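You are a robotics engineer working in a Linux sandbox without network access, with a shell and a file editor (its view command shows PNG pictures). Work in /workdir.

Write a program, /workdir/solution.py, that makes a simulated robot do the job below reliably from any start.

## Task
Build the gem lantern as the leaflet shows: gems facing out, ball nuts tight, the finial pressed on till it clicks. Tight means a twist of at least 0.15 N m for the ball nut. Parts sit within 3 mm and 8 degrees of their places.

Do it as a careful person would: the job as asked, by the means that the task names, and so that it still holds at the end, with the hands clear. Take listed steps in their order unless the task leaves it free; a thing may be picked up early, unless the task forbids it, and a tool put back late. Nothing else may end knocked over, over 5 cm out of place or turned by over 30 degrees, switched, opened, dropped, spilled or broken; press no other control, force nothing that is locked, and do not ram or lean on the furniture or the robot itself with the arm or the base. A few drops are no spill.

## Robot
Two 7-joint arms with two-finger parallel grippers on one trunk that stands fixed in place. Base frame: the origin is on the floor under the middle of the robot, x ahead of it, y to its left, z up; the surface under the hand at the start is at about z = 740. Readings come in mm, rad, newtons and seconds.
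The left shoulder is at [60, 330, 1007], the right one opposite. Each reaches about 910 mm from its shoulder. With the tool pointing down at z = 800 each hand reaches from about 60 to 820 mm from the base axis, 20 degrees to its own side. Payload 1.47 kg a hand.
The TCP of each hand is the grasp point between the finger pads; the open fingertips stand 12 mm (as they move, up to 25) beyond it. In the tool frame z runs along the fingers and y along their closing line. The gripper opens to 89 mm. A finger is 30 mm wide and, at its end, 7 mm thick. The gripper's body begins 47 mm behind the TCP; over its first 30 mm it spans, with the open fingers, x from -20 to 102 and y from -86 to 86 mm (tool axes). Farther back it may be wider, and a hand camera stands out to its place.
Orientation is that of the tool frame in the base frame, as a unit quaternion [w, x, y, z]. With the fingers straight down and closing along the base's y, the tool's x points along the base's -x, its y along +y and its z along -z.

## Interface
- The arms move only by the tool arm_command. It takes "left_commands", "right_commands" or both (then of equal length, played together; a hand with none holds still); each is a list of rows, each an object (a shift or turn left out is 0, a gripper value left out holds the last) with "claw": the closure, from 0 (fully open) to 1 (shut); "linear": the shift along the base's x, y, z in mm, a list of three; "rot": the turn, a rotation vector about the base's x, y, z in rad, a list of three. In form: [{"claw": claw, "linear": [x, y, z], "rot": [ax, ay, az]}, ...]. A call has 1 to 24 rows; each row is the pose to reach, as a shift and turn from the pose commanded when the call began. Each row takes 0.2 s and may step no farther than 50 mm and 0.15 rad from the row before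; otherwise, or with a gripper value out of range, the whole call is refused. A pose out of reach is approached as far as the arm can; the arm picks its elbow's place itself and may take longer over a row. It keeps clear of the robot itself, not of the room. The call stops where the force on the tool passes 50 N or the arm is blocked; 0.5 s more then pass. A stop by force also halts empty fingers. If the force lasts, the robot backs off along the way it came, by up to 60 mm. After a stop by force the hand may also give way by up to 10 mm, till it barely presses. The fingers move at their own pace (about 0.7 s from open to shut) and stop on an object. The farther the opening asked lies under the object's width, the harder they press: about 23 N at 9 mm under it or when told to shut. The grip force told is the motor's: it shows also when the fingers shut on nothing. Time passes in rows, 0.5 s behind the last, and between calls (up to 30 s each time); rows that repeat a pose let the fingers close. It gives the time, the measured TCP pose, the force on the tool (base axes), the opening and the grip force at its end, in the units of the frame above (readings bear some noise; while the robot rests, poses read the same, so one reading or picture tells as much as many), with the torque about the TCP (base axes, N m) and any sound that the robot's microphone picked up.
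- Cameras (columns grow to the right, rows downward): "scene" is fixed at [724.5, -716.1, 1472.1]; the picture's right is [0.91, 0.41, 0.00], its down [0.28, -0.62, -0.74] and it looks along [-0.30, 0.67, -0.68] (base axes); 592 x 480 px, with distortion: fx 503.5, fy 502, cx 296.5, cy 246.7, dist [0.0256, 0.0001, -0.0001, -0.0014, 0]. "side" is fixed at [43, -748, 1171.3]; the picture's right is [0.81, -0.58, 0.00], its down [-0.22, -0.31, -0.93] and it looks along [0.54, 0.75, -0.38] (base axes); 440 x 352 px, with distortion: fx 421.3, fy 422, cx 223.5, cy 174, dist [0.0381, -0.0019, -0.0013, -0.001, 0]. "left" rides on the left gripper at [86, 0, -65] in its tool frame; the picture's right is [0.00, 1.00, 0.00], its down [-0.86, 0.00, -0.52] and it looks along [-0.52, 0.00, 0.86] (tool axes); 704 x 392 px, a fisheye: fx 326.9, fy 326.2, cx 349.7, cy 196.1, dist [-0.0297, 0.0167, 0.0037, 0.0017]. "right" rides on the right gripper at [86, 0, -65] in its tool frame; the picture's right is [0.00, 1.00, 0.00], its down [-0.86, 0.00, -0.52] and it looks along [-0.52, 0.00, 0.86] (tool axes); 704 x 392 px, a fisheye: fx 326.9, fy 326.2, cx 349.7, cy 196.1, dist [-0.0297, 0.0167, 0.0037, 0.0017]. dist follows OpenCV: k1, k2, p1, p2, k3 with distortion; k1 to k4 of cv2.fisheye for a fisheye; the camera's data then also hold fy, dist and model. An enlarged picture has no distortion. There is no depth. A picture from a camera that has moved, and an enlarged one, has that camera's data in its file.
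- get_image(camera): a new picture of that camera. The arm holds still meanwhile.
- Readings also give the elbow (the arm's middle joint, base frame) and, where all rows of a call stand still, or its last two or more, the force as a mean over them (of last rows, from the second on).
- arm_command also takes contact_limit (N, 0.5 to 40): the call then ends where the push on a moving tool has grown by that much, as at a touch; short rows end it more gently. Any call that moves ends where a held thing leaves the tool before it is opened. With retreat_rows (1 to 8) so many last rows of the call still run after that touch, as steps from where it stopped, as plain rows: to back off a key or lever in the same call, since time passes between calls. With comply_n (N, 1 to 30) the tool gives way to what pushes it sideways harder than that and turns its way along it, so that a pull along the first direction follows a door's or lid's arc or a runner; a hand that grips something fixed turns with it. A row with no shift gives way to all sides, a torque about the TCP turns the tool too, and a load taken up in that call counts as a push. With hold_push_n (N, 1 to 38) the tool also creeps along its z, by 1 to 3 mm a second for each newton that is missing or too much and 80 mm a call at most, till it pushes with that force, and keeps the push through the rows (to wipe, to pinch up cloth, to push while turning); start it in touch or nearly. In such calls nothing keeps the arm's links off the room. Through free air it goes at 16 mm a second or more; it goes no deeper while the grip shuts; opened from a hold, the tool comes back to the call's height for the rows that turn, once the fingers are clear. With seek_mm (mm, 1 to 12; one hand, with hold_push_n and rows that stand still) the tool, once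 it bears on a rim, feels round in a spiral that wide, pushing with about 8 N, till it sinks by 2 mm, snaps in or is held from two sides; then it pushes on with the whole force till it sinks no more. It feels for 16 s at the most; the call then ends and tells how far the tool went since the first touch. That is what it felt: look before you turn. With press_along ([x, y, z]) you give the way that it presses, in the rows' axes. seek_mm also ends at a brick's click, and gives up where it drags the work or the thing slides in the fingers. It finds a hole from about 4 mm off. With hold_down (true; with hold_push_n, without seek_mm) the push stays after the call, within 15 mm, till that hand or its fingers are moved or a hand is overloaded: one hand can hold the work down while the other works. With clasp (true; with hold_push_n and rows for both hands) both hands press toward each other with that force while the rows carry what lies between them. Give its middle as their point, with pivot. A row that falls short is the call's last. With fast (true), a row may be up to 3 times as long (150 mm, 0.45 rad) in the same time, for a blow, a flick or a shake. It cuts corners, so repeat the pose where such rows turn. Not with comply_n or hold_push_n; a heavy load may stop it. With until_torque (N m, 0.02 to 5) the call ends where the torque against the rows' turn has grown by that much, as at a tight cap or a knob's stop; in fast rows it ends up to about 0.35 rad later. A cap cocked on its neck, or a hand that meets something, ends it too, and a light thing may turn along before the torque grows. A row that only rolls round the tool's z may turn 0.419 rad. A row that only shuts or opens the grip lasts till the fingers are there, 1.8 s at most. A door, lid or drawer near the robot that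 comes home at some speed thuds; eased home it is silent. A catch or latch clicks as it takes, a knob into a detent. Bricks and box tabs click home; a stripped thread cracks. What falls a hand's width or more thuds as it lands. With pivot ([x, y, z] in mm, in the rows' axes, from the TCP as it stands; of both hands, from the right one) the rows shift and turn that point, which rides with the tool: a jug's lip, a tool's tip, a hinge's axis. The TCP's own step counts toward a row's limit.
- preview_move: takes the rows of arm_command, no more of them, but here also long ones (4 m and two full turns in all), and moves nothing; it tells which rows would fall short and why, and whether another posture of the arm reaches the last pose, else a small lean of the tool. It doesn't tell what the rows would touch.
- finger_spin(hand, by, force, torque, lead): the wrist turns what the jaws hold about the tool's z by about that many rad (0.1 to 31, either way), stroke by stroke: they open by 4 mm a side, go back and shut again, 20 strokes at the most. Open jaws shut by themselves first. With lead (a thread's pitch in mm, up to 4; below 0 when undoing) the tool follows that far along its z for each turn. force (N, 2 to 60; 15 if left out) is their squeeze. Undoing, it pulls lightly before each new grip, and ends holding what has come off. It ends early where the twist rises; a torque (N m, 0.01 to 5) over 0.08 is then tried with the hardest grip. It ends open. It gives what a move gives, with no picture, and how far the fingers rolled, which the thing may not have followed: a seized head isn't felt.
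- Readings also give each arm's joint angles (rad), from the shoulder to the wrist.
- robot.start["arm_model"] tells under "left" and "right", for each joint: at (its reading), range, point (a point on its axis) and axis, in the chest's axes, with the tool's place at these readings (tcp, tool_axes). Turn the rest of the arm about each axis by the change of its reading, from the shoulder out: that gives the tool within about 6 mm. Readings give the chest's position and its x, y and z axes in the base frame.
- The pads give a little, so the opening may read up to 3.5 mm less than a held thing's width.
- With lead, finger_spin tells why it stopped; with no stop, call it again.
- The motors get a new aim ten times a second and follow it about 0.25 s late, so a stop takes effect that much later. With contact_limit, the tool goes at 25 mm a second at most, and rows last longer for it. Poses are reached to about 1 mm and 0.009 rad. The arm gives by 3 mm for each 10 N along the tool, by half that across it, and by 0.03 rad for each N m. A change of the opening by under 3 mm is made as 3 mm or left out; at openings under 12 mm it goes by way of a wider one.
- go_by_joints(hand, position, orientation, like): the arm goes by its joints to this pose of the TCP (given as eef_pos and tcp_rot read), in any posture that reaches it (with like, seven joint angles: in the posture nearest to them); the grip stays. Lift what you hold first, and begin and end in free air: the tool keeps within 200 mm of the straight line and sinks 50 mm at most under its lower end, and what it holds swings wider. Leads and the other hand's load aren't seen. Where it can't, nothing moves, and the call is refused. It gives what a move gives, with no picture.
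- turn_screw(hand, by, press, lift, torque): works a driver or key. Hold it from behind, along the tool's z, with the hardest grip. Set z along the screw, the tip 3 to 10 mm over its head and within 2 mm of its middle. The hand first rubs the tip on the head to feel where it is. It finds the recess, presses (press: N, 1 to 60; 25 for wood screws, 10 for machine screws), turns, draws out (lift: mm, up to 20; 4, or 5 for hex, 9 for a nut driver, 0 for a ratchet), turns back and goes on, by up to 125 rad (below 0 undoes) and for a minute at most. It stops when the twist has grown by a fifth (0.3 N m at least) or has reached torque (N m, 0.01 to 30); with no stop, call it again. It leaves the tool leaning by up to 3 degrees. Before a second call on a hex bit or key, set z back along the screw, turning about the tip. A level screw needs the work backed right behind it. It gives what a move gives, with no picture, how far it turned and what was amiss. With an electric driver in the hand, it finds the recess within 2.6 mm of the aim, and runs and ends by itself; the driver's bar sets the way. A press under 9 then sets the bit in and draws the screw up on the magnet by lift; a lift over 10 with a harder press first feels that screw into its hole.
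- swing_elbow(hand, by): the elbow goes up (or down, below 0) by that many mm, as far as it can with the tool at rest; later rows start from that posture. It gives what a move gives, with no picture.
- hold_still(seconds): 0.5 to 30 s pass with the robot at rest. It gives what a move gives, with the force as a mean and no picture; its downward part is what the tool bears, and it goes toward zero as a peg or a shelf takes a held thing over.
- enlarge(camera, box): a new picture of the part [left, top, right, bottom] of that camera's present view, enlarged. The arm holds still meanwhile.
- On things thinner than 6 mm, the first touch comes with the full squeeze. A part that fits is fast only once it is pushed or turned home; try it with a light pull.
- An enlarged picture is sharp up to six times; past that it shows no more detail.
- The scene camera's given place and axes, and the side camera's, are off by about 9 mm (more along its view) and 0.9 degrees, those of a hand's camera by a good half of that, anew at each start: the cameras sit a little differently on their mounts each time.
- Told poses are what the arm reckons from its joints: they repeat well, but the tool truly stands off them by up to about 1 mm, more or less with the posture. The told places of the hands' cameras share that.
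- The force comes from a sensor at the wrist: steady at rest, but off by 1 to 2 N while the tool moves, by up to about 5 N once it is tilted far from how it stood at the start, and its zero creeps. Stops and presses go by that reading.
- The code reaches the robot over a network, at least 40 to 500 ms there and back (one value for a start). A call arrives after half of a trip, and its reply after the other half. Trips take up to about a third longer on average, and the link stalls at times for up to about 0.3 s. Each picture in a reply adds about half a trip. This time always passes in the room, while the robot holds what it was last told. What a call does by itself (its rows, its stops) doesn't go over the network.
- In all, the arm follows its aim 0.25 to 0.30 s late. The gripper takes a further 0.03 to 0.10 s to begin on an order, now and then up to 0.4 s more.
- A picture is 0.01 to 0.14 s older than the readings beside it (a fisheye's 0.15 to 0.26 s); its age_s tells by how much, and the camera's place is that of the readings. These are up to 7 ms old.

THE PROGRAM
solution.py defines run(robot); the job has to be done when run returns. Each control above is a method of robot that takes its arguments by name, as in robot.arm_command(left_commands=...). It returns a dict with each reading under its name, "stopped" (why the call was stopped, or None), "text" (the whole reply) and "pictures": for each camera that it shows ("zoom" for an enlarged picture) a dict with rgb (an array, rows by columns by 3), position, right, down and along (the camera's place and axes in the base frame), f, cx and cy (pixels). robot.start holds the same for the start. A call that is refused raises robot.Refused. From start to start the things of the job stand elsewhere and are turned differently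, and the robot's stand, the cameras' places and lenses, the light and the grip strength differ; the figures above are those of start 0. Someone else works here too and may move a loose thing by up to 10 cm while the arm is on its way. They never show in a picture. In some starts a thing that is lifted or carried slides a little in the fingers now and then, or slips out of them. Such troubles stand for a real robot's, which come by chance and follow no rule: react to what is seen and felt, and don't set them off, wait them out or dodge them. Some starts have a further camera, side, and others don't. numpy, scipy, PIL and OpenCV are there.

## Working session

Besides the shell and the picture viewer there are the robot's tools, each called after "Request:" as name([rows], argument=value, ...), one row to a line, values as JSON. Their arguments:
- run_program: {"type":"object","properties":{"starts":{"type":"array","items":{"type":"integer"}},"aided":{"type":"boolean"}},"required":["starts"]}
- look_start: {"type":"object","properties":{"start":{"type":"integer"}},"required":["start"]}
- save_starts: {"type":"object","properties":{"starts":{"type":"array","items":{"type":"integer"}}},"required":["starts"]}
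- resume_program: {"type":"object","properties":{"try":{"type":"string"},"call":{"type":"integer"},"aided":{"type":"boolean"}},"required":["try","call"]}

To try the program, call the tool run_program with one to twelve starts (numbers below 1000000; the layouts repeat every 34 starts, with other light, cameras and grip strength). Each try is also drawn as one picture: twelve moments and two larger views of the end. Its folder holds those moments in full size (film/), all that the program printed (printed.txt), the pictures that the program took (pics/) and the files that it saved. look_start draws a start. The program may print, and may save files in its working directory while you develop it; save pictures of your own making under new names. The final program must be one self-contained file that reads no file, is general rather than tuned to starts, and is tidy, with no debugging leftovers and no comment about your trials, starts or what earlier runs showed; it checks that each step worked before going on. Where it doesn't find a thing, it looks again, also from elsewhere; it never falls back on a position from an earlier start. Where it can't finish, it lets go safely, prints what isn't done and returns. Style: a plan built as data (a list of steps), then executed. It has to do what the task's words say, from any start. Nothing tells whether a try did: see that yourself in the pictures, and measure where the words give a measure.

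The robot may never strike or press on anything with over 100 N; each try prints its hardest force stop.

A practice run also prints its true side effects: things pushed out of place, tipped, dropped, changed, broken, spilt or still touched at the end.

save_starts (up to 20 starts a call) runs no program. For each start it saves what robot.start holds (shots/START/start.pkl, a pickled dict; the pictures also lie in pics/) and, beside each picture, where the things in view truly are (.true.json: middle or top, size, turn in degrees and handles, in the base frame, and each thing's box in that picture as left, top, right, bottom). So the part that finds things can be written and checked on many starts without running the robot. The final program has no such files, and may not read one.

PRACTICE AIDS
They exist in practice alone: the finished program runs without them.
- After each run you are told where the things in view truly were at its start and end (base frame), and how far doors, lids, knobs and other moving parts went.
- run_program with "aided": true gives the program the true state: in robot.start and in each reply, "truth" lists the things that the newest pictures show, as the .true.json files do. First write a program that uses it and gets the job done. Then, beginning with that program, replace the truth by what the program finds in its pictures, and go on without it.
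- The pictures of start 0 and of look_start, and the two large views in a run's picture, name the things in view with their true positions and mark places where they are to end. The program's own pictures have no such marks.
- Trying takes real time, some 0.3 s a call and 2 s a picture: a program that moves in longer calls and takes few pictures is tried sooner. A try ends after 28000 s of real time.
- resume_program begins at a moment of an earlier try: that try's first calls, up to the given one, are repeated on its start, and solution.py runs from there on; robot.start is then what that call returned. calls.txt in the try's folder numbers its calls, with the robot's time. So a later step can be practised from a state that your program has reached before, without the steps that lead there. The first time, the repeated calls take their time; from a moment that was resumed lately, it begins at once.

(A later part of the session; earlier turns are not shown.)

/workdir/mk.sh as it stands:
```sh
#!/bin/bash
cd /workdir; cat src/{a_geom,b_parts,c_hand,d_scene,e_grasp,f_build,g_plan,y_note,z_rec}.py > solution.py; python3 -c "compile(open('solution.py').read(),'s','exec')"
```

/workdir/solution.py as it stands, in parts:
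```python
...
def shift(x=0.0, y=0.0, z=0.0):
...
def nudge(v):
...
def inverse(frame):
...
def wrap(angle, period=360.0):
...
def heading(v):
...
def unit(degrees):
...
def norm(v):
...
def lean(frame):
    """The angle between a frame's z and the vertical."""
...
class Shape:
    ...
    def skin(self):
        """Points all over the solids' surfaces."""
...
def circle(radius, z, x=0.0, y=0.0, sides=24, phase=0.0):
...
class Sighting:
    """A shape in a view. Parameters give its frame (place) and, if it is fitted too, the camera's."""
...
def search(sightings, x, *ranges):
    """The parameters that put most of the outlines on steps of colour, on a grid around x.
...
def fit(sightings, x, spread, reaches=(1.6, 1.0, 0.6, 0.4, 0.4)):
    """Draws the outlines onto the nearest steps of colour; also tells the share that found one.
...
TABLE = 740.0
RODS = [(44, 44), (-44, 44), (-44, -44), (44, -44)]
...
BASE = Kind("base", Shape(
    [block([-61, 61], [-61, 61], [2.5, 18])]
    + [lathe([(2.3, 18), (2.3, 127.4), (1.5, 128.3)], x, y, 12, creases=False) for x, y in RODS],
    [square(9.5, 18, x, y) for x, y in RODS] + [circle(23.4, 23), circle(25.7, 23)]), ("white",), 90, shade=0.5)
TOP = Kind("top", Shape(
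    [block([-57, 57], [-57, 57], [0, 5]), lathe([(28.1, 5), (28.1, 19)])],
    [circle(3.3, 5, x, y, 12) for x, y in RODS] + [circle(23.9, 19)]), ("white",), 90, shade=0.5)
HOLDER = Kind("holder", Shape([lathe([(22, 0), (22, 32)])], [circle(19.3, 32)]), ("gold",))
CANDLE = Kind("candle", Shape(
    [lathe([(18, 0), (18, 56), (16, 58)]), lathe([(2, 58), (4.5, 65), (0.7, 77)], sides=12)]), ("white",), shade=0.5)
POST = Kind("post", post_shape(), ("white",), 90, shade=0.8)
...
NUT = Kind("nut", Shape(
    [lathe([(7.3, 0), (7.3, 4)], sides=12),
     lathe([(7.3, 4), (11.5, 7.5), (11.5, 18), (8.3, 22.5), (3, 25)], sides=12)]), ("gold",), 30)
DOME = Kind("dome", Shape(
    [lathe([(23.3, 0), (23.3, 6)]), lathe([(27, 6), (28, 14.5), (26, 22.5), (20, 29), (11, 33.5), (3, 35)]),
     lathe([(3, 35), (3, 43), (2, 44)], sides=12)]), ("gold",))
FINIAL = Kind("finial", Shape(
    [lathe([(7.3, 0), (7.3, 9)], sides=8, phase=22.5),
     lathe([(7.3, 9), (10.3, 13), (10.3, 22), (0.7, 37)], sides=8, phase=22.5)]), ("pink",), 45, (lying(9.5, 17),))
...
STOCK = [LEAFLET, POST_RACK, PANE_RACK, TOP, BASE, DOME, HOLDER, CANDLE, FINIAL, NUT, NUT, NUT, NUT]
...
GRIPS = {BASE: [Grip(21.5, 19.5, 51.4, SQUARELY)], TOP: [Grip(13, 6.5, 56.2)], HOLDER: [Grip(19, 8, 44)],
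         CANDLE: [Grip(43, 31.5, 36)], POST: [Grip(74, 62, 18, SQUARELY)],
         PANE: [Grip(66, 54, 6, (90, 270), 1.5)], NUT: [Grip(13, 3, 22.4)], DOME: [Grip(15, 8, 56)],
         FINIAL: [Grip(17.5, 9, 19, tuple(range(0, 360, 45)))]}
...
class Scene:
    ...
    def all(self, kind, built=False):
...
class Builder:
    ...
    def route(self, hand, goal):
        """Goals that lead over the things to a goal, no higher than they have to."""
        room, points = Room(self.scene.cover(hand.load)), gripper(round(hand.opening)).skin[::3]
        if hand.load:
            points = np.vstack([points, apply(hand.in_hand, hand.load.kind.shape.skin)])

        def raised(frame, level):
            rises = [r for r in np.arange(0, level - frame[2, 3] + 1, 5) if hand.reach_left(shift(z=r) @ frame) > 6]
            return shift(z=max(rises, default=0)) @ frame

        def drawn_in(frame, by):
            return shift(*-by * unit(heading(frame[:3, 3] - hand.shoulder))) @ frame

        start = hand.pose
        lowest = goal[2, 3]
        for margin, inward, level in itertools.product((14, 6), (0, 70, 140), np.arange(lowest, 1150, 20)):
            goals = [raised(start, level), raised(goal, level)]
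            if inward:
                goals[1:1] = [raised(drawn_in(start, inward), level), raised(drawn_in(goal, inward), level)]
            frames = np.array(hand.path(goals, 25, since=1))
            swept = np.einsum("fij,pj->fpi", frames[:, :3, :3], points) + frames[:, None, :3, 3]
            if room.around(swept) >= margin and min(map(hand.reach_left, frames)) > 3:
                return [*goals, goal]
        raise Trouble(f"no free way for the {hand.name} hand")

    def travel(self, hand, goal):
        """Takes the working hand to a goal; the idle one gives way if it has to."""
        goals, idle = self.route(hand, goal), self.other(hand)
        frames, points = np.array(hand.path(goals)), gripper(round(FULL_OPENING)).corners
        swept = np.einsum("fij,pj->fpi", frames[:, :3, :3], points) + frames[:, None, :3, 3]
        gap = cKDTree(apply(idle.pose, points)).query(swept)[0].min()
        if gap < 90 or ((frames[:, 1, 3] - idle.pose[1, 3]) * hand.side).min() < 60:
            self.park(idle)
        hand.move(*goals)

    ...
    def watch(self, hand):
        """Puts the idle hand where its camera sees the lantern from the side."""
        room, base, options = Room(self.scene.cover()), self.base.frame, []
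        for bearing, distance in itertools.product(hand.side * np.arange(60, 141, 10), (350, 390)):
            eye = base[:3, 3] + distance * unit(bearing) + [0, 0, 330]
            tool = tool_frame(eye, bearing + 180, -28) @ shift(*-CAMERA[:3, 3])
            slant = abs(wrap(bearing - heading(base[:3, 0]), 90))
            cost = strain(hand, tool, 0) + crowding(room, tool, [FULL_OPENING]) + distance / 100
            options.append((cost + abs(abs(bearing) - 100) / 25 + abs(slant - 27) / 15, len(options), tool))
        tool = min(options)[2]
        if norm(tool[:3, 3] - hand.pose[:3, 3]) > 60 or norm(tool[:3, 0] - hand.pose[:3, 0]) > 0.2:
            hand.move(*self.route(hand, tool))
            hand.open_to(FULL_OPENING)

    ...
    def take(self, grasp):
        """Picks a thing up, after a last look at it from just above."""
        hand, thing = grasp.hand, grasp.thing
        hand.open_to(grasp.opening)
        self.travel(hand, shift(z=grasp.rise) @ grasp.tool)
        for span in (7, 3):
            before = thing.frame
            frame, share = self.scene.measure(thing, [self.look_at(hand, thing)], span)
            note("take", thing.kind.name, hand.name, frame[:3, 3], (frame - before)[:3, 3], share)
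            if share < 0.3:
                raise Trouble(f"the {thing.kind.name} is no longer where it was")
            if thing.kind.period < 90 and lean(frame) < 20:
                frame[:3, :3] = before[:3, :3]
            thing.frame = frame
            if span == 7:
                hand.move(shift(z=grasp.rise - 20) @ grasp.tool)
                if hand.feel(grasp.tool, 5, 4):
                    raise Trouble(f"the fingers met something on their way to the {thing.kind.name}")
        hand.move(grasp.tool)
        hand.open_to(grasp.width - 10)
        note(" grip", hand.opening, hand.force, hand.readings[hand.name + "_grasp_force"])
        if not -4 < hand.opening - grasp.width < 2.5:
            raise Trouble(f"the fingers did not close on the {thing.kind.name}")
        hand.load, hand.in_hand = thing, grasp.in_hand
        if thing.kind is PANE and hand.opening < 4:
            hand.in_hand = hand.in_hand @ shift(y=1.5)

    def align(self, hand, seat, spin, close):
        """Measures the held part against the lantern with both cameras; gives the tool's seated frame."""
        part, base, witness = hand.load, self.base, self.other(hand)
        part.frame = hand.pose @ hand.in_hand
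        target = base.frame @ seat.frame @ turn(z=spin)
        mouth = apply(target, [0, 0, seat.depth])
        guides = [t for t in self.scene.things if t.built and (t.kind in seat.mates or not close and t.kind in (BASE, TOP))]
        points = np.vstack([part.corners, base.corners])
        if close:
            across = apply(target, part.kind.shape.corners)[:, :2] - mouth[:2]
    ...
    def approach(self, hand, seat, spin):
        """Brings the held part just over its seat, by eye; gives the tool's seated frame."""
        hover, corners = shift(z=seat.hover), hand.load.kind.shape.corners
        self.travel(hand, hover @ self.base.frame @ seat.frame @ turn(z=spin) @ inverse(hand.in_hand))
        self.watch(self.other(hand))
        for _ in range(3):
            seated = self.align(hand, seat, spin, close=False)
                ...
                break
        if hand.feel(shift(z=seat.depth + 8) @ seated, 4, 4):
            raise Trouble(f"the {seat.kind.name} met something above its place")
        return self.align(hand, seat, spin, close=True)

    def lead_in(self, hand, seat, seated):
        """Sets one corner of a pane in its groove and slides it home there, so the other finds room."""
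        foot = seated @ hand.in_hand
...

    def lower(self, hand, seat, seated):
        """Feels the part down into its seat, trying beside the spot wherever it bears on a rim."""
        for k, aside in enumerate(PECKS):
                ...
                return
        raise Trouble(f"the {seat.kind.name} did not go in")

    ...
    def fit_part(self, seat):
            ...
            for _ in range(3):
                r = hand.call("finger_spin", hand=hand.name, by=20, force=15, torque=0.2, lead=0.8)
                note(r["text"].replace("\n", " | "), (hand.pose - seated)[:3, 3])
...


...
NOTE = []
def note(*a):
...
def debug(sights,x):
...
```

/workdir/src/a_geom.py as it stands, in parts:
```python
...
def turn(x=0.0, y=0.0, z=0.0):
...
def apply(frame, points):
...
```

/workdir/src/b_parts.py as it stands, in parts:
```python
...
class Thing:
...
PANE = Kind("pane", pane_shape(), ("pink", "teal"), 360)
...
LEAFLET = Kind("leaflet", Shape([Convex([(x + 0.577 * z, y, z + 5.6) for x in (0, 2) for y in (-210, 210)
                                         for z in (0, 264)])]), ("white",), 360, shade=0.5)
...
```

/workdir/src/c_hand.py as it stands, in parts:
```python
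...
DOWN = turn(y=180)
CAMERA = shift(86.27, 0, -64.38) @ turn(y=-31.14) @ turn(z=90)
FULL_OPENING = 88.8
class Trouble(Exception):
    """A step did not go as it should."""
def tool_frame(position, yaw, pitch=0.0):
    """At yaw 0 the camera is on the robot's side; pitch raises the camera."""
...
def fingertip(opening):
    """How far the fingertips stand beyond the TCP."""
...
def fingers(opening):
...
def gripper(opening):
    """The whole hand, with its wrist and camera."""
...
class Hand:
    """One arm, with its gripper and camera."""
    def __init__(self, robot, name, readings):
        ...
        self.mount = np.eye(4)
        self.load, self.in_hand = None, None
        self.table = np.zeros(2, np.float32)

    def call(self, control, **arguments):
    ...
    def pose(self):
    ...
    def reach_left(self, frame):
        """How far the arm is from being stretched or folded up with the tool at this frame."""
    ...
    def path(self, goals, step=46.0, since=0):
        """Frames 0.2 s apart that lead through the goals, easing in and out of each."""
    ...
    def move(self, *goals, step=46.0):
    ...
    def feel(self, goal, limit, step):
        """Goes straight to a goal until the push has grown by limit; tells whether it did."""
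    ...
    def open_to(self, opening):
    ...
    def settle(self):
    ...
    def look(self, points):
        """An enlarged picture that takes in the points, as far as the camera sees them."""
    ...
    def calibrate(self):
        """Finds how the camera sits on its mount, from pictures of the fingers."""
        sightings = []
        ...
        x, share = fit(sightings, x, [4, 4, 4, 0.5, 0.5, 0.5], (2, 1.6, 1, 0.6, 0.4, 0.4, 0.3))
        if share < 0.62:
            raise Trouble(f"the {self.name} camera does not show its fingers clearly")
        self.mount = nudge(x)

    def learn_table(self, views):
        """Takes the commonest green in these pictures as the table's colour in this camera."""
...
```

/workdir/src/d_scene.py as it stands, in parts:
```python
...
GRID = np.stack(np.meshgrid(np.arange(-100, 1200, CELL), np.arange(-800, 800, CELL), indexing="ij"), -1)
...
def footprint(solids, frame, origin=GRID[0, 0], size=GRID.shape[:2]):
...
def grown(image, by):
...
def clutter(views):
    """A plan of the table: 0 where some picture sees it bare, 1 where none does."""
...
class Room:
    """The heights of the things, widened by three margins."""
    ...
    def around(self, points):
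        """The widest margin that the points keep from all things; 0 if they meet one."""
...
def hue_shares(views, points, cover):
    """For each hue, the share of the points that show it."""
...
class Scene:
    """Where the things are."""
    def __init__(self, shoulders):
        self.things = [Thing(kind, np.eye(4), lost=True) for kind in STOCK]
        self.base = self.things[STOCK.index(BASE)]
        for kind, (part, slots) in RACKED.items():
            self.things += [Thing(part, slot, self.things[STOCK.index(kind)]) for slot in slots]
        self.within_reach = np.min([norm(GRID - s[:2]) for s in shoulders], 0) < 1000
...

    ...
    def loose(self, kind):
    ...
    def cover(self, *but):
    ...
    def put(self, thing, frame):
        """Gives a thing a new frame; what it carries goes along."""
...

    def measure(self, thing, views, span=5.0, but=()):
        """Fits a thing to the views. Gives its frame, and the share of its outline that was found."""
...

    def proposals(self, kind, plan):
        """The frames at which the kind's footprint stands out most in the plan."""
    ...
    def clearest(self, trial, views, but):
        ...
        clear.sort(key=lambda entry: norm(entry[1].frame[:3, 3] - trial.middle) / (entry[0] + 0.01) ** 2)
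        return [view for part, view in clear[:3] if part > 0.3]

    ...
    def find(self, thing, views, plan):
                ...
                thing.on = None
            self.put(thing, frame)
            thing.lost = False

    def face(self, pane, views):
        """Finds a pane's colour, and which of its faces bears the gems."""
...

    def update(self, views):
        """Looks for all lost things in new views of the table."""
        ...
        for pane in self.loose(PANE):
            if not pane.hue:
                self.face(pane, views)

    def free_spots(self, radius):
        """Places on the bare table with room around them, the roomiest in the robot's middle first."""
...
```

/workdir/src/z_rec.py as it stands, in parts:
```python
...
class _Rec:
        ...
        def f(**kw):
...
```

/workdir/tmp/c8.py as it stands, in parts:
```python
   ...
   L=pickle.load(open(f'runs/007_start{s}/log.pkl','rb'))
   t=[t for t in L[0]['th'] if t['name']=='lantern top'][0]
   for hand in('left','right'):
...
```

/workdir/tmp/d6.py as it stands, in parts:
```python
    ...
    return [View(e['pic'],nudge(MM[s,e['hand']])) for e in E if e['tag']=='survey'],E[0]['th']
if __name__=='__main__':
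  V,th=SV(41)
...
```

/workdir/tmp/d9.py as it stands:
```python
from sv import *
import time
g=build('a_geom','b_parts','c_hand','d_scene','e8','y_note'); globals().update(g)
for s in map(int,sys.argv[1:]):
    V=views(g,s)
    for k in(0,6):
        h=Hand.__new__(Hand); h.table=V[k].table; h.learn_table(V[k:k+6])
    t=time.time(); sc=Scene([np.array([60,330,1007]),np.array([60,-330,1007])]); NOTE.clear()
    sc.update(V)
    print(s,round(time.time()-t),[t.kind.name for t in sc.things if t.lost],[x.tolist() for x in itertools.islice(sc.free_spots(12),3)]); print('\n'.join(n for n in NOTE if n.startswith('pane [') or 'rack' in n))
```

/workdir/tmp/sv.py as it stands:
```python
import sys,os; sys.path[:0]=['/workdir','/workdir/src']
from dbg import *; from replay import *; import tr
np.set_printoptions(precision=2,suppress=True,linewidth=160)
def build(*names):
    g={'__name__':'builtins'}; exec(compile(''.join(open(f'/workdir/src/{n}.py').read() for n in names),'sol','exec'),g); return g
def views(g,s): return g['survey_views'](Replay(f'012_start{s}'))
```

```bash
cd /workdir && python - <<'E'
p='src/d_scene.py'; s=open(p).read()
a=s.index("    def face("); b=s.index("    def update(")
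s=s[:a]+s[b:]
s=s.replace('''            if not pane.hue:
                self.face(pane, views)
''','''            if not pane.hue:
                points = apply(pane.frame, [[x, 0, z] for x in range(-30, 31, 6) for z in (50, 60, 70, 80, 90)])
                pane.hue = max(PANE.hues, key=hue_shares(views, points, self.cover(pane)).get)
''')
s=s.replace("Thing(kind, np.eye(4), lost=True)","Thing(kind, turn(z=90), lost=True)")
s=s.replace("self.things += [Thing(part, slot, self","self.things += [Thing(part, turn(z=90) @ slot, self")
open(p,'w').write(s)
E
cd tmp; sed -i "s/if n.startswith('pane \[') or 'rack' in n/if 'leaf' in n or 'base' in n/" d9.py; python d9.py 63 66 41 36 | cut -c1-150
```

```text
63 19 ['leaflet'] [[464.0, -28.0], [464.0, -88.0], [456.0, 32.0]]
leaflet [((0.11), (0.4), [588.0, 53.0], 0), ((0.32), (0.37), [246.0, 436.0], 0), ((0.32), (0.37), [246.0, 436.0], 0), ((0.24), (0.37), [241.0, 158.0],
base [((0.85), (0.96), [715.0, 142.0], 0)]
66 19 [] [[466.0, 36.0], [464.0, -106.0], [450.0, -22.0]]
leaflet [((0.95), (0.58), [835.0, 141.0], 0)]
base [((0.74), (0.95), [661.0, 41.0], 0)]
41 19 [] [[482.0, -26.0], [512.0, -78.0], [424.0, -10.0]]
leaflet [((0.85), (0.61), [569.0, 195.0], 0), ((0.34), (0.6), [610.0, 192.0], 0)]
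base [((0.76), (0.9), [294.0, 74.0], 0)]
36 20 [] [[568.0, -38.0], [474.0, 62.0], [414.0, 68.0]]
leaflet [((1.0), (0.61), [801.0, 91.0], 0)]
base [((0.76), (0.98), [678.0, 54.0], 0)]
```

```bash
cd /workdir/tmp; cat > d10.py <<'E'
from sv import *
g=build('a_geom','b_parts','c_hand','d_scene','e8','y_note'); globals().update(g)
V=views(g,63)
for k in(0,6):
    h=Hand.__new__(Hand); h.table=V[k].table; h.learn_table(V[k:k+6])
plan=clutter(V); sc=Scene([np.array([60,330,1007]),np.array([60,-330,1007])])
print([(round(r,2),f[:2,3].tolist()) for r,f in sc.proposals(LEAFLET,plan)[:14]])
cv2.imwrite('a.jpg',(plan*255).astype(np.uint8)[::-1,::-1])
E
python d10.py
```

```text
[(np.float64(0.47), [880.0, 128.0]), (np.float64(0.4), [584.0, 54.0]), (np.float64(0.37), [626.0, 148.0]), (np.float64(0.37), [246.0, 352.0]), (np.float64(0.37), [246.0, 438.0]), (np.float64(0.37), [246.0, 440.0]), (np.float64(0.37), [246.0, 442.0]), (np.float64(0.37), [246.0, 162.0]), (np.float64(0.37), [246.0, 164.0]), (np.float64(0.37), [246.0, 376.0]), (np.float64(0.37), [246.0, 378.0]), (np.float64(0.37), [246.0, 380.0]), (np.float64(0.37), [246.0, 382.0]), (np.float64(0.37), [246.0, 384.0])]
```

View /workdir/tmp/a.jpg

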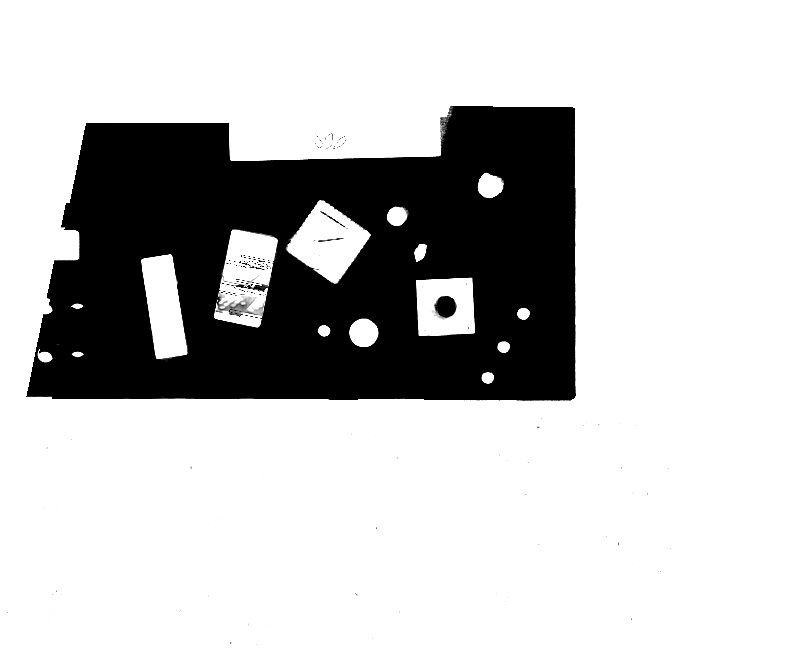

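```bash
cd /workdir && python - <<'E'
p='src/d_scene.py'; s=open(p).read()
s=s.replace("return [view for part, view in clear[:3] if part > 0.3]","return [view for part, view in clear[:3] if part > 0.4 * clear[0][0]]")
open(p,'w').write(s)
E
cat > src/e_grasp.py <<'E'


# ---------------------------------------------------------------- choosing grasps

PITCHES = (0, 15, 30, 45, 55, -15, -35, -45)
CROWDING = {0: np.inf, 2: 3.0, 6: 0.7, 14: 0.0}


@dataclass
class Seat:
    """A part's place. It enters its mates depth above there, and is clear of them at hover."""
    kind: Kind
    frame: np.ndarray
    depth: float = 0.0
    hover: float = 25.0
    mates: tuple = ()
    hue: str = None

    @property
    def spins(self):
        """The turns about its own axis that leave the part as good in this seat."""
        if self.kind is BASE:
            return [0]
        return range(0, 360, self.kind.period if self.kind.period > 30 else 15)


@dataclass
class Grasp:
    hand: Hand
    thing: Thing
    in_hand: np.ndarray
    width: float
    cost: float = 0.0

    @property
    def tool(self):
        return self.thing.frame @ inverse(self.in_hand)

    @property
    def opening(self):
        return min(self.width + 16, FULL_OPENING)

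    @property
    def rise(self):
        """How far above the grasp the fingertips are well clear of the thing."""
        tips = apply(self.tool, fingers(self.opening).corners)[:, 2].min()
        return self.thing.corners[:, 2].max() + 25 - tips


def strain(hand, tool, rise):
    """How ill the arm can take a pose and rise from it; infinite if it cannot."""
    reach = min(hand.reach_left(tool), hand.reach_left(shift(z=rise) @ tool))
    if reach < 10 or lean(tool) < 120:
        return np.inf
    twist = abs(hand.winding(tool) - 180)
    return 5 * np.exp(-reach / 20) + 2 * (twist / 148) ** 4 + (180 - lean(tool)) / 15 if twist < 148 else np.inf


def crowding(room, tool, openings):
    return CROWDING[room.around(apply(tool, np.vstack([gripper(round(w)).skin for w in openings])))]


def holds(thing):
    """The ways to hold a thing as it stands or lies: its frame in the tool's, and the grip."""
    upright = lean(thing.frame) < 20
    for grip in GRIPS[thing.kind]:
        point = apply(thing.frame, [0, grip.off_middle, grip.height])
        room_below = grip.height - grip.floor if upright else min(point[2] - TABLE - 1.5, 12)
        for way, pitch in itertools.product(grip.ways, PITCHES):
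            closing = thing.frame[:3, :3] @ unit(way)
            if abs(closing[2]) < 0.12:
                level = turn(z=heading(closing) - 90) @ turn(x=np.degrees(np.arcsin(closing[2])))
                sine, cosine = np.sin(np.radians(pitch)), np.cos(np.radians(pitch))
                aside = 12.5 * sine
                depth = (room_below - abs(sine) * (15.25 - abs(aside))) / cosine
                tool = shift(*point) @ level @ turn(y=pitch) @ DOWN @ shift(aside, 0, depth - fingertip(grip.width))
                if depth > 1.5:
                    yield inverse(tool) @ thing.frame, grip


def grasps(hands, thing, room):
    """The grasps that the arms can take, best first."""
    found = []
    for (in_hand, grip), hand in itertools.product(holds(thing), hands):
        grasp = Grasp(hand, thing, in_hand, grip.width)
        grasp.cost = strain(hand, grasp.tool, 70)
        if grasp.cost < np.inf:
            grasp.cost += crowding(room, grasp.tool, (grip.width, grasp.opening))
        if grasp.cost < np.inf:
            found.append(grasp)
    return sorted(found, key=lambda grasp: grasp.cost)


def best_setting(grasp, seat, origin, room):
    """The cost of the best way to set a part in a seat with this grasp, and its turn there."""
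    hand, best, winding = grasp.hand, (np.inf, 0), grasp.hand.winding(grasp.tool)
    for spin in seat.spins:
        tool = origin @ seat.frame @ turn(z=spin) @ inverse(grasp.in_hand)
        cost = strain(hand, tool, seat.hover)
        if cost < best[0]:
            cost += abs(hand.winding(tool) - winding) / 400
            cost += 0.6 * (1 - hand.side * tool[1, 0] + 0.3 * hand.side * tool[1, 2]) if seat.mates else 0
        if cost < best[0]:
            best = min(best, (cost + crowding(room, tool, (grasp.width, grasp.width + 10)), spin))
    return best


def best_transfer(options, seat, origin, room):
    """Of these grasps, the one that takes its thing straight to a seat best, after its cost."""
    best = (np.inf, None)
    for grasp in options:
        if grasp.cost < best[0] and not (seat.kind is NUT and seat.mates and grasp.in_hand[2, 2] > -0.99):
            cost = grasp.cost + best_setting(grasp, seat, origin, room)[0]
            if cost < best[0]:
                best = (cost, grasp)
    return best


def stopovers(kind, scene):
    """Seats on the bare table, in each way that a part of this kind can rest there."""
    for spot in itertools.islice(scene.free_spots(norm(kind.shape.corners[:, :2]).max() + 5), 4):
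        for rest in kind.rests:
            for yaw in (0,) if lean(rest) < 20 else (0, 90, 180, 270):
                yield Seat(kind, shift(*spot, TABLE) @ turn(z=yaw) @ rest)


def next_transfer(hands, seat, scene):
    """The grasp to take next to fill a seat, and the stopover if the part cannot go there directly."""
    things = [thing for thing in scene.loose(seat.kind) if thing.hue == seat.hue]
    options = sorted((grasp for thing in things for grasp in grasps(hands, thing, Room(scene.cover(thing)))),
                     key=lambda grasp: grasp.cost)
    room, lantern = Room(scene.cover()), scene.base.frame
    best = (*best_transfer(options, seat, lantern, room), None)
    for stopover in stopovers(seat.kind, scene) if seat.kind is not PANE else ():
        if best[0] < 5.5 + 3 * (seat.kind is FINIAL):
            break
        cost, grasp = best_transfer(options, stopover, np.eye(4), room)
        if cost + 1 < best[0]:
            onward = grasps(hands, Thing(seat.kind, stopover.frame), room)
            cost += 1 + best_transfer(onward, seat, lantern, room)[0]
            if cost < best[0]:
                best = (cost, grasp, stopover)
    note("plan", seat.kind.name, best[0], best[1] and best[1].hand.name, best[2] and best[2].frame[:2, 3])
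    return best[1:]
E
cat > src/f_build.py <<'E'


# ---------------------------------------------------------------- building

HIGH = 1046.0
LOOKOUTS = np.array([(380, 400), (540, 420), (700, 380), (680, 120), (530, 110), (370, 110)])
LOOKOUT_SHIFTS = ((0, 0), (-45, -70), (-20, 60))
WIDE = np.array([[x, y, 100] for x in (-80, 80) for y in (-64, 40)])
PECKS = [np.zeros(3), *circle(0.9, 0, sides=6), *circle(1.8, 0, sides=10)]
SLACK = {NUT: 12, FINIAL: 7, DOME: 4, POST: 2.3}


def swept(frames, points):
    frames = np.array(frames)
    return np.einsum("fij,pj->fpi", frames[:, :3, :3], points) + frames[:, None, :3, 3]


class Builder:
    def __init__(self, robot):
        readings = dict(robot.start)
        self.hands = [Hand(robot, name, readings) for name in ("left", "right")]
        self.scene = Scene([hand.shoulder for hand in self.hands])
        self.shifts = itertools.cycle(LOOKOUT_SHIFTS)
        self.parallax = np.zeros(3)

    def other(self, hand):
        return self.hands[hand is self.hands[0]]

    # -------- getting about

    def route(self, hand, goal):
        """Goals that lead over the things to a goal, no higher than they have to."""
        points, load = gripper(round(hand.opening)).skin[::3], hand.grasp and hand.grasp.thing
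        if load:
            part = apply(hand.grasp.in_hand, load.kind.shape.skin)
            points = np.vstack([points, part, part + [0, 0, 10]])
        room, start = Room(self.scene.cover(load)), hand.pose

        def raised(frame, level):
            rises = [r for r in np.arange(0, level - frame[2, 3] + 1, 5) if hand.reach_left(shift(z=r) @ frame) > 6]
            return shift(z=max(rises, default=0)) @ frame

        def drawn_in(frame, by):
            return shift(*-by * unit(heading(frame[:3, 3] - hand.shoulder))) @ frame

        for margin, inward, level in itertools.product((14, 6), (0, 70, 140), np.arange(goal[2, 3], 1150, 20)):
            goals = [raised(start, level), raised(goal, level)]
            if inward:
                goals[1:1] = [raised(drawn_in(start, inward), level), raised(drawn_in(goal, inward), level)]
            frames = hand.path(goals, 25, since=1)
            if room.around(swept(frames, points)) >= margin and min(map(hand.reach_left, frames)) > 3:
                return [*goals, goal]
        raise Trouble(f"no free way for the {hand.name} hand")

    def travel(self, hand, goal):
        """Takes the working hand to a goal; the idle one gives way if it has to."""
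        goals, idle = self.route(hand, goal), self.other(hand)
        frames, corners = hand.path(goals), gripper(round(FULL_OPENING)).corners
        gap = cKDTree(apply(idle.pose, corners)).query(swept(frames, corners))[0].min()
        if gap < 90 or min((frame[1, 3] - idle.pose[1, 3]) * hand.side for frame in frames) < 60:
            self.park(idle)
        hand.move(*goals)

    def park(self, hand):
        goal = tool_frame([290, 520 * hand.side, HIGH], 180)
        if norm(goal[:3, 3] - hand.pose[:3, 3]) > 10:
            hand.move(*self.route(hand, goal))

    def watch(self, hand):
        """Puts the idle hand where its camera sees the lantern from the side."""
        room, base, options = Room(self.scene.cover()), self.scene.base.frame, []
        busy = cKDTree(apply(self.other(hand).pose, gripper(round(FULL_OPENING)).skin))
        for bearing, distance in itertools.product(hand.side * np.arange(60, 141, 10), (350, 390)):
            eye = base[:3, 3] + distance * unit(bearing) + [0, 0, 330]
            tool = tool_frame(eye, bearing + 180, -28) @ shift(*-CAMERA[:3, 3])
            slant = abs(wrap(bearing - heading(base[:3, 0]), 90))
            cost = strain(hand, tool, 0) + crowding(room, tool, [FULL_OPENING]) + distance / 100
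            cost += 20 * (busy.query(apply(tool, gripper(round(FULL_OPENING)).corners))[0].min() < 70)
            options.append((cost + abs(abs(bearing) - 100) / 25 + abs(slant - 27) / 15, len(options), tool))
        tool = min(options)[2]
        if norm(tool[:3, 3] - hand.pose[:3, 3]) > 30 or norm(tool[:3, 0] - hand.pose[:3, 0]) > 0.1:
            hand.move(*self.route(hand, tool))
        if hand.opening < 80:
            hand.open_to(FULL_OPENING)

    # -------- looking

    def survey(self):
        """Looks for the lost things from above, each time from other places."""
        views, lookouts = [], LOOKOUTS + next(self.shifts)
        for hand in self.hands:
            hand.open_to(FULL_OPENING)
            self.park(hand)
        for hand in self.hands:
            own = []
            for x, y in lookouts:
                hand.move(tool_frame([x, y * hand.side, HIGH], 180, 15))
                hand.settle()
                if hand.calibrated or hand.calibrate():
                    own.append(hand.look(apply(hand.pose @ CAMERA, WIDE)))
            self.park(hand)
            if not own:
                raise Trouble(f"the {hand.name} camera does not show its fingers clearly")
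            hand.learn_table(own)
            views += own
        self.scene.update(views)

    def locate(self, hand, thing, span):
        """Measures a thing from close by; it counts as lost if it is not there."""
        hand.settle()
        view = hand.look(thing.corners)
        frame, share = self.scene.measure(thing, [view], span)
        note("see", thing.kind.name, hand.name, frame[:3, 3], (frame - thing.frame)[:3, 3], share)
        if share < 0.35:
            self.scene.lose(thing)
            raise Trouble(f"the {thing.kind.name} is no longer where it was")
        self.scene.put(thing, frame)

    def align(self, hand, seat, spin, close):
        """Measures the held part against the lantern with both cameras; gives the tool's seated frame."""
        grasp, base, witness = hand.grasp, self.scene.base, self.other(hand)
        part, target = grasp.thing, base.frame @ seat.frame @ turn(z=spin)
        mouth = apply(target, [0, 0, seat.depth])
        guides = [t for t in self.scene.lantern if t.kind in seat.mates or not close and t.kind in (BASE, TOP)]
        points = np.vstack([apply(hand.pose @ grasp.in_hand, part.kind.shape.corners), base.corners])
        if close:
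            across = apply(target, part.kind.shape.corners)[:, :2] - mouth[:2]
            points = mouth + np.array([[*(xy + 14 * xy / norm(xy)), z] for xy in across for z in (-22, 32)])
        hand.settle()
        own, side = hand.look(points), witness.look(points)
        side.cover.append((gripper(round(hand.opening)), own.tool))
        pivot, pads = shift(*mouth), shift(z=fingertip(hand.opening) - 12)

        def lantern(x):
            return shift(*x[0:3]) @ pivot @ turn(*x[3:6]) @ inverse(pivot)

        def in_hand(x):
            return pads @ nudge(x[6:12]) @ inverse(pads) @ grasp.in_hand

        def sightings(thing, place):
            cover = self.scene.cover(thing, part) + [(part.kind.shape, own.tool @ grasp.in_hand)] * (thing is not part)
            return [Sighting(view, thing.kind.shape, place, cover, camera, thing.kind.shade, 600 if close else 300)
                    for view, camera in ((own, None), (side, lambda x: shift(*x[12:15]) @ side.frame))]

        held = sightings(part, lambda x: own.tool @ in_hand(x))
        fixed = [sightings(t, lambda x, t=t: lantern(x) @ t.frame) for t in guides]
        by_own, by_side = [pair[0] for pair in fixed], [pair[1] for pair in fixed]
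        x, twist = np.zeros(15), 2 if seat.kind.period in (30, 90) else 0
        if close:
            x[12:15] = self.parallax
            spread = [1, 1, 1, 0, 0, 0.1, 0.5, 0.2, 0.5, 0.1, 0.3, 0.1 * twist, 1, 1, 1]
        else:
            across = 12 + int(abs(side.frame[1, 0]) > abs(side.frame[0, 0]))
            x = search(by_own, x, (0, 5, 0.8), (1, 5, 0.8))
            x, _ = fit(by_own, x, [3, 3, 0, 0, 0, 2] + [0] * 9)
            x = search(by_side, x, (across, 8, 0.8), (14, 8, 0.8))
            x, _ = fit(by_side, x, [0] * 12 + [3, 3, 3])
            x = search(held, x, (6, 10, 0.8), (8, 14, 0.8), (10, 12, 1.5))
            spread = [3, 3, 3, 0.2, 0.2, 2, 3, 0.5, 3, 0.3, 3, twist, 3, 3, 3]
        x, _ = fit(held + by_own + by_side, x, spread)
        shares = [fit(group, x, [1e-3] * 15, (0.4,))[1] for group in (held[:1], held[1:], by_own, by_side)]
        note(" close" if close else " align", x, np.array(shares))
        debug(held + by_own + by_side, x)
        if not close and shares[3] < 0.35:
            self.scene.lose(base)
            raise Trouble("the lantern is no longer where it was")
        if not close and min(shares[:2]) < 0.35:
            raise Trouble(f"the {part.kind.name} is not seen in the fingers")
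        grasp.in_hand, self.parallax = in_hand(x), x[12:15]
        if not close:
            self.scene.put(base, shift(*x[:2]) @ pivot @ turn(z=x[5]) @ inverse(pivot) @ base.frame)
        return lantern(x) @ target @ inverse(own.tool @ grasp.in_hand) @ hand.pose

    # -------- handling

    def take(self, grasp):
        """Picks a thing up, after a last look at it from just above."""
        hand, thing = grasp.hand, grasp.thing
        hand.open_to(grasp.opening)
        self.travel(hand, shift(z=grasp.rise) @ grasp.tool)
        self.locate(hand, thing, 10)
        hand.move(shift(z=grasp.rise - 15) @ grasp.tool)
        if hand.feel(shift(z=3) @ grasp.tool, 5, 4):
            hand.move(shift(z=grasp.rise) @ grasp.tool)
            self.locate(hand, thing, 10)
            raise Trouble(f"the fingers met something on their way to the {thing.kind.name}")
        self.locate(hand, thing, 3)
        hand.move(grasp.tool)
        hand.open_to(grasp.width - 10)
        note(" grip", hand.opening, hand.force, hand.readings[hand.name + "_grasp_force"], 180 - lean(hand.pose))
        if not -4 < hand.opening - grasp.width < 2.5:
            hand.open_to(grasp.opening)
            raise Trouble(f"the fingers did not close on the {thing.kind.name}")
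        hand.grasp = grasp

    def let_go(self, hand, frame, on=None):
        """Opens the hand and lifts it off the part, which stays at this frame."""
        grasp, hand.grasp = hand.grasp, None
        self.scene.carry(grasp.thing, frame, on)
        hand.open_to(hand.opening + 12)
        hand.move(shift(z=grasp.rise) @ hand.pose)

    def set_down(self, hand, seat):
        """Puts the held part on the table."""
        grasp = hand.grasp
        cost, spin = best_setting(grasp, seat, np.eye(4), Room(self.scene.cover(grasp.thing)))
        if cost == np.inf:
            raise Trouble(f"no way to put the {seat.kind.name} down")
        frame = seat.frame @ turn(z=spin)
        seated = frame @ inverse(grasp.in_hand)
        self.travel(hand, shift(z=seat.hover) @ seated)
        if not hand.feel(shift(z=-6) @ seated, 3, 1.5) or hand.pose[2, 3] > seated[2, 3] + 15:
            raise Trouble(f"the {seat.kind.name} did not come to rest on the table")
        note(" set", seat.kind.name, (hand.pose - seated)[:3, 3])
        self.let_go(hand, frame)
        self.locate(hand, grasp.thing, 10)

    def fetch(self, seat):
        """Gives the hand that holds the part for a seat, taking one up if none does."""
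        for _ in range(3):
            for hand in self.hands:
                if hand.grasp:
                    return hand
            grasp, stopover = next_transfer(self.hands, seat, self.scene)
            if not grasp:
                break
            self.take(grasp)
            if stopover:
                self.set_down(grasp.hand, stopover)
        raise Trouble(f"no {seat.kind.name} can be taken to its place")

    def approach(self, hand, seat, spin):
        """Brings the held part just over its seat, by eye; gives the tool's seated frame."""
        grasp, hover, corners = hand.grasp, shift(z=seat.hover), seat.kind.shape.corners
        self.travel(hand, hover @ self.scene.base.frame @ seat.frame @ turn(z=spin) @ inverse(grasp.in_hand))
        self.watch(self.other(hand))
        for _ in range(3):
            seated = self.align(hand, seat, spin, close=False)
            miss = apply(hover @ seated @ grasp.in_hand, corners) - apply(hand.pose @ grasp.in_hand, corners)
            hand.move(hover @ seated)
            if norm(miss).max() < 4:
                break
        if hand.feel(shift(z=seat.depth + 8) @ seated, 4, 4):
            raise Trouble(f"the {seat.kind.name} met something above its place")
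        return self.align(hand, seat, spin, close=True)

    def lead_in(self, hand, seat, seated):
        """Sets one corner of a pane in its groove and slides it home there, so the other finds room."""
        in_hand = hand.grasp.in_hand
        for x, z, tilt in ((-1.5, 6, 4), (-1.5, -0.8, 4), (1.3, -0.8, 4), (1.0, -5, 0), (0, -9, 0)):
            met = hand.feel(seated @ in_hand @ shift(x, 0, seat.depth + z) @ turn(y=tilt) @ inverse(in_hand), 4, 1)
            if met:
                note("  lead met", x, z, hand.force)
            if met and x < 1.2:
                return

    def lower(self, hand, seat, seated):
        """Feels the part down into its seat, trying beside the spot wherever it bears on a rim."""
        levels = {seat.depth + 4: 2, seat.depth + 1.5: 1, max(seat.depth - 4, 0): 0.7, 7: 4, -4: 0.7}
        for k, aside in enumerate(PECKS):
            line, height = shift(*aside) @ seated, hand.pose[2, 3] - seated[2, 3]
            if k:
                hand.move(shift(z=2.5) @ hand.pose, shift(z=height + 2) @ line)
            for level, step in sorted(levels.items(), reverse=True):
                if level < height and hand.feel(shift(z=level) @ line, 5, step):
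                    hand.move(shift(z=-1.5) @ hand.pose)
                    break
            note("  down", seat.kind.name, aside[:2], (hand.pose - seated)[:3, 3], hand.force)
            if hand.pose[2, 3] < seated[2, 3] + SLACK.get(seat.kind, 3):
                return
        raise Trouble(f"the {seat.kind.name} did not go in")

    # -------- steps

    def find_things(self):
        for hand in self.hands:
            hand.move(shift(z=max(0, HIGH - hand.pose[2, 3])) @ hand.pose)
        for _ in LOOKOUT_SHIFTS:
            self.survey()
            if not self.scene.missing():
                return
        raise Trouble("not found: " + ", ".join(self.scene.missing()))

    def fetch_base(self):
        """Draws the base in a little, if no arm reaches over all of its rods."""
        base = self.scene.base

        def reach(frame):
            tools = [tool_frame(apply(frame, [x, y, 175]), 0) for x, y in RODS]
            return max(min(map(hand.reach_left, tools)) for hand in self.hands)

        if reach(base.frame) > 28:
            return
        room, options = Room(self.scene.cover(base)), []
        edge = apply(base.frame, BASE.shape.solids[0].corners)
        edge = np.vstack([np.linspace(a, b, 20) for a, b in itertools.combinations(edge, 2)]) + [0, 0, 4]
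        for length, way in itertools.product(range(10, 160, 8), range(0, 360, 15)):
            step = length * unit(way)
            if all(room.around(edge + part * step) >= 6 for part in (0.5, 1)):
                left = reach(shift(*step) @ base.frame)
                options.append((left < 18, length > 45, length - 3 * min(left, 36), length, way))
        *_, length, way = min(options)
        note("base", reach(base.frame), length, way, reach(shift(*length * unit(way)) @ base.frame))
        if length > 45 and reach(base.frame) >= 18:
            return
        seat = Seat(BASE, shift(*length * unit(way)) @ base.frame)
        _, grasp = best_transfer(grasps(self.hands, base, room), seat, np.eye(4), room)
        if not grasp:
            raise Trouble("the base is out of reach")
        self.take(grasp)
        hand, there = grasp.hand, shift(*length * unit(way)) @ grasp.tool
        hand.move(shift(z=6) @ grasp.tool, shift(z=6) @ there, shift(z=-1) @ there, step=6)
        self.let_go(hand, there @ grasp.in_hand)
        self.locate(hand, base, 10)

    def fit_part(self, seat):
        hand = self.fetch(seat)
        grasp, base = hand.grasp, self.scene.base
        cost, spin = best_setting(grasp, seat, base.frame, Room(self.scene.cover(grasp.thing)))
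        seated = self.approach(hand, seat, spin)
        if seat.kind is PANE:
            self.lead_in(hand, seat, seated)
        self.lower(hand, seat, seated)
        if seat.kind is NUT:
            for _ in range(3):
                r = hand.call("finger_spin", hand=hand.name, by=20, force=15, torque=0.2, lead=0.8)
                note("spin", r["text"].split("chest axes")[1].split("\n", 1)[-1].replace("\n", " | "), (hand.pose - seated)[:3, 3], hand.opening, hand.force)
                if "tight" in r["text"] or "twist" in r["text"]: break
        elif seat.kind is FINIAL:
            hand.feel(shift(z=-12) @ seated, 28, 0.5)
            note("press", hand.readings["text"].split("chest axes")[1].split("\n", 1)[-1].replace("\n", " | "), (hand.pose - seated)[:3, 3], hand.force)
        self.let_go(hand, base.frame @ seat.frame @ turn(z=spin), base)

    def withdraw(self):
        for hand in self.hands:
            self.park(hand)

    def recover(self):
        """Gets ready for another try after a trouble."""
        for hand in self.hands:
            if hand.grasp and hand.opening < 0.4 * hand.grasp.width:
                self.scene.lose(hand.grasp.thing)
                hand.grasp = None
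        if self.scene.missing():
            self.survey()
E
cat > src/g_plan.py <<'E'


# ---------------------------------------------------------------- the plan

SEATS = [Seat(HOLDER, shift(z=18), 5, 30, (BASE,)),
         Seat(CANDLE, shift(z=22.5), 27.5, 53, (HOLDER,)),
         *(Seat(POST, shift(x, y, 14), 114.3, 139, (BASE,)) for x, y in RODS),
         *(Seat(PANE, turn(z=90 * k) @ shift(0, 44, 18), 96, 133, (POST,), hue) for k, hue in enumerate(2 * PANE.hues)),
         Seat(TOP, shift(z=114), 14.3, 39, (BASE, POST)),
         *(Seat(NUT, shift(x, y, 119), 9.3, 34, (BASE, TOP)) for x, y in RODS),
         Seat(DOME, shift(z=127), 6, 36, (TOP,)),
         Seat(FINIAL, shift(z=162), 9, 34, (DOME,))]

PLAN = [("find the things", Builder.find_things, ()),
        ("bring the base within reach", Builder.fetch_base, ()),
        *((f"fit a {seat.kind.name}", Builder.fit_part, (seat,)) for seat in SEATS),
        ("take the hands away", Builder.withdraw, ())]
TRIES = 4


def carry_out(builder, action, arguments):
    """Does one step, trying again after a trouble; gives the last trouble if it stays undone."""
    for attempt in range(TRIES):
        try:
            if attempt:
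                builder.recover()
            return action(builder, *arguments)
        except Trouble as trouble:
            note("TROUBLE", builder.hands[0].readings["t"], trouble)
            last = trouble
    return last


def run(robot):
    builder = Builder(robot)
    for k, (name, action, arguments) in enumerate(PLAN):
        trouble = carry_out(builder, action, arguments)
        if trouble:
            print(f"Not done: {name}: {trouble}.")
            return
    print("The lantern is built.")
E
python - <<'E'
p='src/c_hand.py'; s=open(p).read()
s=s.replace("self.load, self.in_hand = None, None","self.calibrated, self.grasp = False, None")
s=s.replace('''        if share < 0.62:
            raise Trouble(f"the {self.name} camera does not show its fingers clearly")
        self.mount = nudge(x)
''','''        if share > 0.62:
            self.mount, self.calibrated = nudge(x), True
        return self.calibrated
''').replace('from pictures of the fingers."""','from pictures of the fingers; tells whether it did."""')
open(p,'w').write(s)
p='src/d_scene.py'; s=open(p).read()
s=s.replace('''    def measure(self''','''    def carry(self, thing, frame, on):
        self.put(thing, frame)
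        thing.on = on
        self.bare |= footprint(thing.kind.shape.solids, frame) * 0

    def lose(self, thing):
        """Marks a thing as lost, and with it the rack that may have taken it along."""
        for each in (thing, thing.on or thing):
            each.lost = True

    def missing(self):
        return [thing.kind.name for thing in self.things if thing.lost]

    def measure(self''',1)
s=s.replace('''        self.put(thing, frame)
        thing.on = on
        self.bare |= footprint(thing.kind.shape.solids, frame) * 0
''','''        """Notes that the robot has taken a thing elsewhere; its old place is bare now."""
        if not thing.on:
            self.bare |= grown(footprint(thing.kind.shape.solids, thing.frame), 8)
        self.put(thing, frame)
        thing.on = on
''')
open(p,'w').write(s)
E
./mk.sh; cat > tmp/p1.py <<'E'
# planning check on truth layouts
import sys,time; sys.path.insert(0,'/workdir')
import solution as S,numpy as np,tr
class R: pass
def make(s):
    st,T=tr.load(s); r=R(); r.start=st; b=S.Builder(r); sc=b.scene
    names={'lantern base':S.BASE,'lantern top':S.TOP,'lantern dome':S.DOME,'votive holder':S.HOLDER,'votive candle':S.CANDLE,'ball nut':S.NUT}
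    for t in T:
        k=names.get(t['name'])
        if k:
            th=[x for x in sc.things if x.kind is k and x.lost][0]; th.frame=S.shift(*t['centre'][:2],740)@S.turn(z=t['yaw']); th.lost=False
    for n,k in(('gem pane',S.PANE_RACK),('grooved post',S.POST_RACK)):
        P=np.array([t['centre'] for t in T if t['name']==n]); rack=sc.things[S.STOCK.index(k)]; d=P[0]-P[-1]
        sc.put(rack,S.shift(*P.mean(0)[:2],740)@S.turn(z=S.heading(d)-90)); rack.lost=False
    for p,h in zip(sc.loose(S.PANE),('pink','teal','teal','pink')): p.hue=h
    sc.bare[:]=(S.GRID[...,0]>310)&(S.GRID[...,0]<850)&(S.GRID[...,1]>-330)&(S.GRID[...,1]<550)
    sc.things=[t for t in sc.things if not t.lost or t.kind is S.FINIAL]
    return b
if __name__=='__main__':
  for s in map(int,sys.argv[1:]):
    b=make(s); sc=b.scene; t0=time.time(); out=[]
    def take(g): raise S.Trouble(g)
    b.take=take; S.NOTE.clear()
    try: b.fetch_base()
    except S.Trouble as e:
        n=S.NOTE[-1].split(); sc.put(sc.base,S.shift(*float(n[2])*S.unit(float(n[3])))@sc.base.frame); out.append(S.NOTE[-1]+(' NOGRASP' if isinstance(e.args[0],str) else ''))
    for seat in S.SEATS:
        if seat.kind is S.FINIAL:
            f=sc.things[-9]; f.frame=S.shift(*next(sc.free_spots(20)),740)@S.turn(z=s*77)@S.FINIAL.rests[0]; f.lost=False
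        if not sc.loose(seat.kind): continue
        for _ in range(3):
            g,stop=S.next_transfer(b.hands,seat,sc)
            c=float(S.NOTE[-1].split()[2])
            if not g: out.append(seat.kind.name.upper()+'!!'); break
            out.append('%s%s%.0f%s'%(seat.kind.name[:2],g.hand.name[0].upper(),c,'>' if stop else ''))
            if stop: sc.carry(g.thing,stop.frame,None)
            else: sc.carry(g.thing,sc.base.frame@seat.frame,sc.base); break
    print(s,round(time.time()-t0),' '.join(out),flush=True)
E
cd tmp; python p1.py 0 2 5 7 22
```

```text
0 44 base -8.11 42 165 32.58 hoR3> hoL1 caR5> caL2 poL6 poL6 poL3 poL4 paL4 paL3 paL1 paL2 toL0 nuR5> nuL4 nuR5> nuL4 nuR9> nuL3 doR4> doL3
2 30 base -31.46 122 240 35.98 hoR1 caR1 poL2 poL5> poR3 poL7> poR6 poL5 paL4 PANE!! paL6 paL2 toR1 nuR3 nuR3 nuR8> nuR4 doR4
5 27 hoL1 caR1 poL4 poL4 poL4 poL4 paL2 paL3 paL3 paL2 toL1 nuL4 nuR4 nuR4 doR4
7 27 hoR1 caR1 poL4 poL4 poL4 poL5 paL3 paL2 paR3 paL2 toL1 nuL4 nuL3 nuR4 doL4
22 22 base 8.97 26 210 34.15 hoR1 caR1 poL5 poL5> poR4 poL6 poL4 paL5 PANE!! PANE!! paL6 toR1 nuR3 nuR3 nuR5 doR4
```

```bash
cd /workdir/tmp; cat > p2.py <<'E'
from p1 import *
for s in range(34):
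    b=make(s); sc=b.scene; base=sc.base; h=b.hands[0]
    def reach(frame,P): return min(h.reach_left(S.tool_frame(S.apply(frame,p),0)) for p in P)
    N=[[x,y,180] for x,y in S.RODS]; P=[[*44*S.unit(a)[:2],229] for a in(0,90,180,270)]
    r0=min(reach(base.frame,N),reach(base.frame,P))
    if r0>25: continue
    room=S.Room(sc.cover(base)); edge=S.apply(base.frame,S.BASE.shape.solids[0].corners); edge=np.vstack([np.linspace(a,c,20) for a,c in S.itertools.combinations(edge,2)])+[0,0,4]
    best=(-99,)
    for L in range(10,48,4):
        for w in range(0,360,10):
            st=L*S.unit(w)
            if all(room.around(edge+k*st)>=6 for k in(.5,1)):
                f=S.shift(*st)@base.frame; best=max(best,(round(min(reach(f,N),reach(f,P))),L,w,round(reach(f,N)),round(reach(f,P))))
    print(s,round(r0),best,end=' | ')
E
python p2.py
```

```text
0 -20 (24, 46, 160, 35, 24) | 2 -33 (12, 46, 160, 12, 23) | 4 7 (51, 46, 160, 51, 59) | 11 5 (49, 46, 160, 49, 55) | 15 -14 (29, 46, 170, 38, 29) | 20 -8 (36, 46, 160, 36, 49) | 22 -35 (5, 46, 120, 5, 10) | 23 -29 (15, 46, 160, 15, 28) | 24 -15 (29, 46, 160, 29, 41) | 29 -33 (11, 46, 170, 11, 11) | 30 -24 (21, 46, 170, 21, 24) | 32 -22 (22, 46, 160, 22, 28) | 
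```

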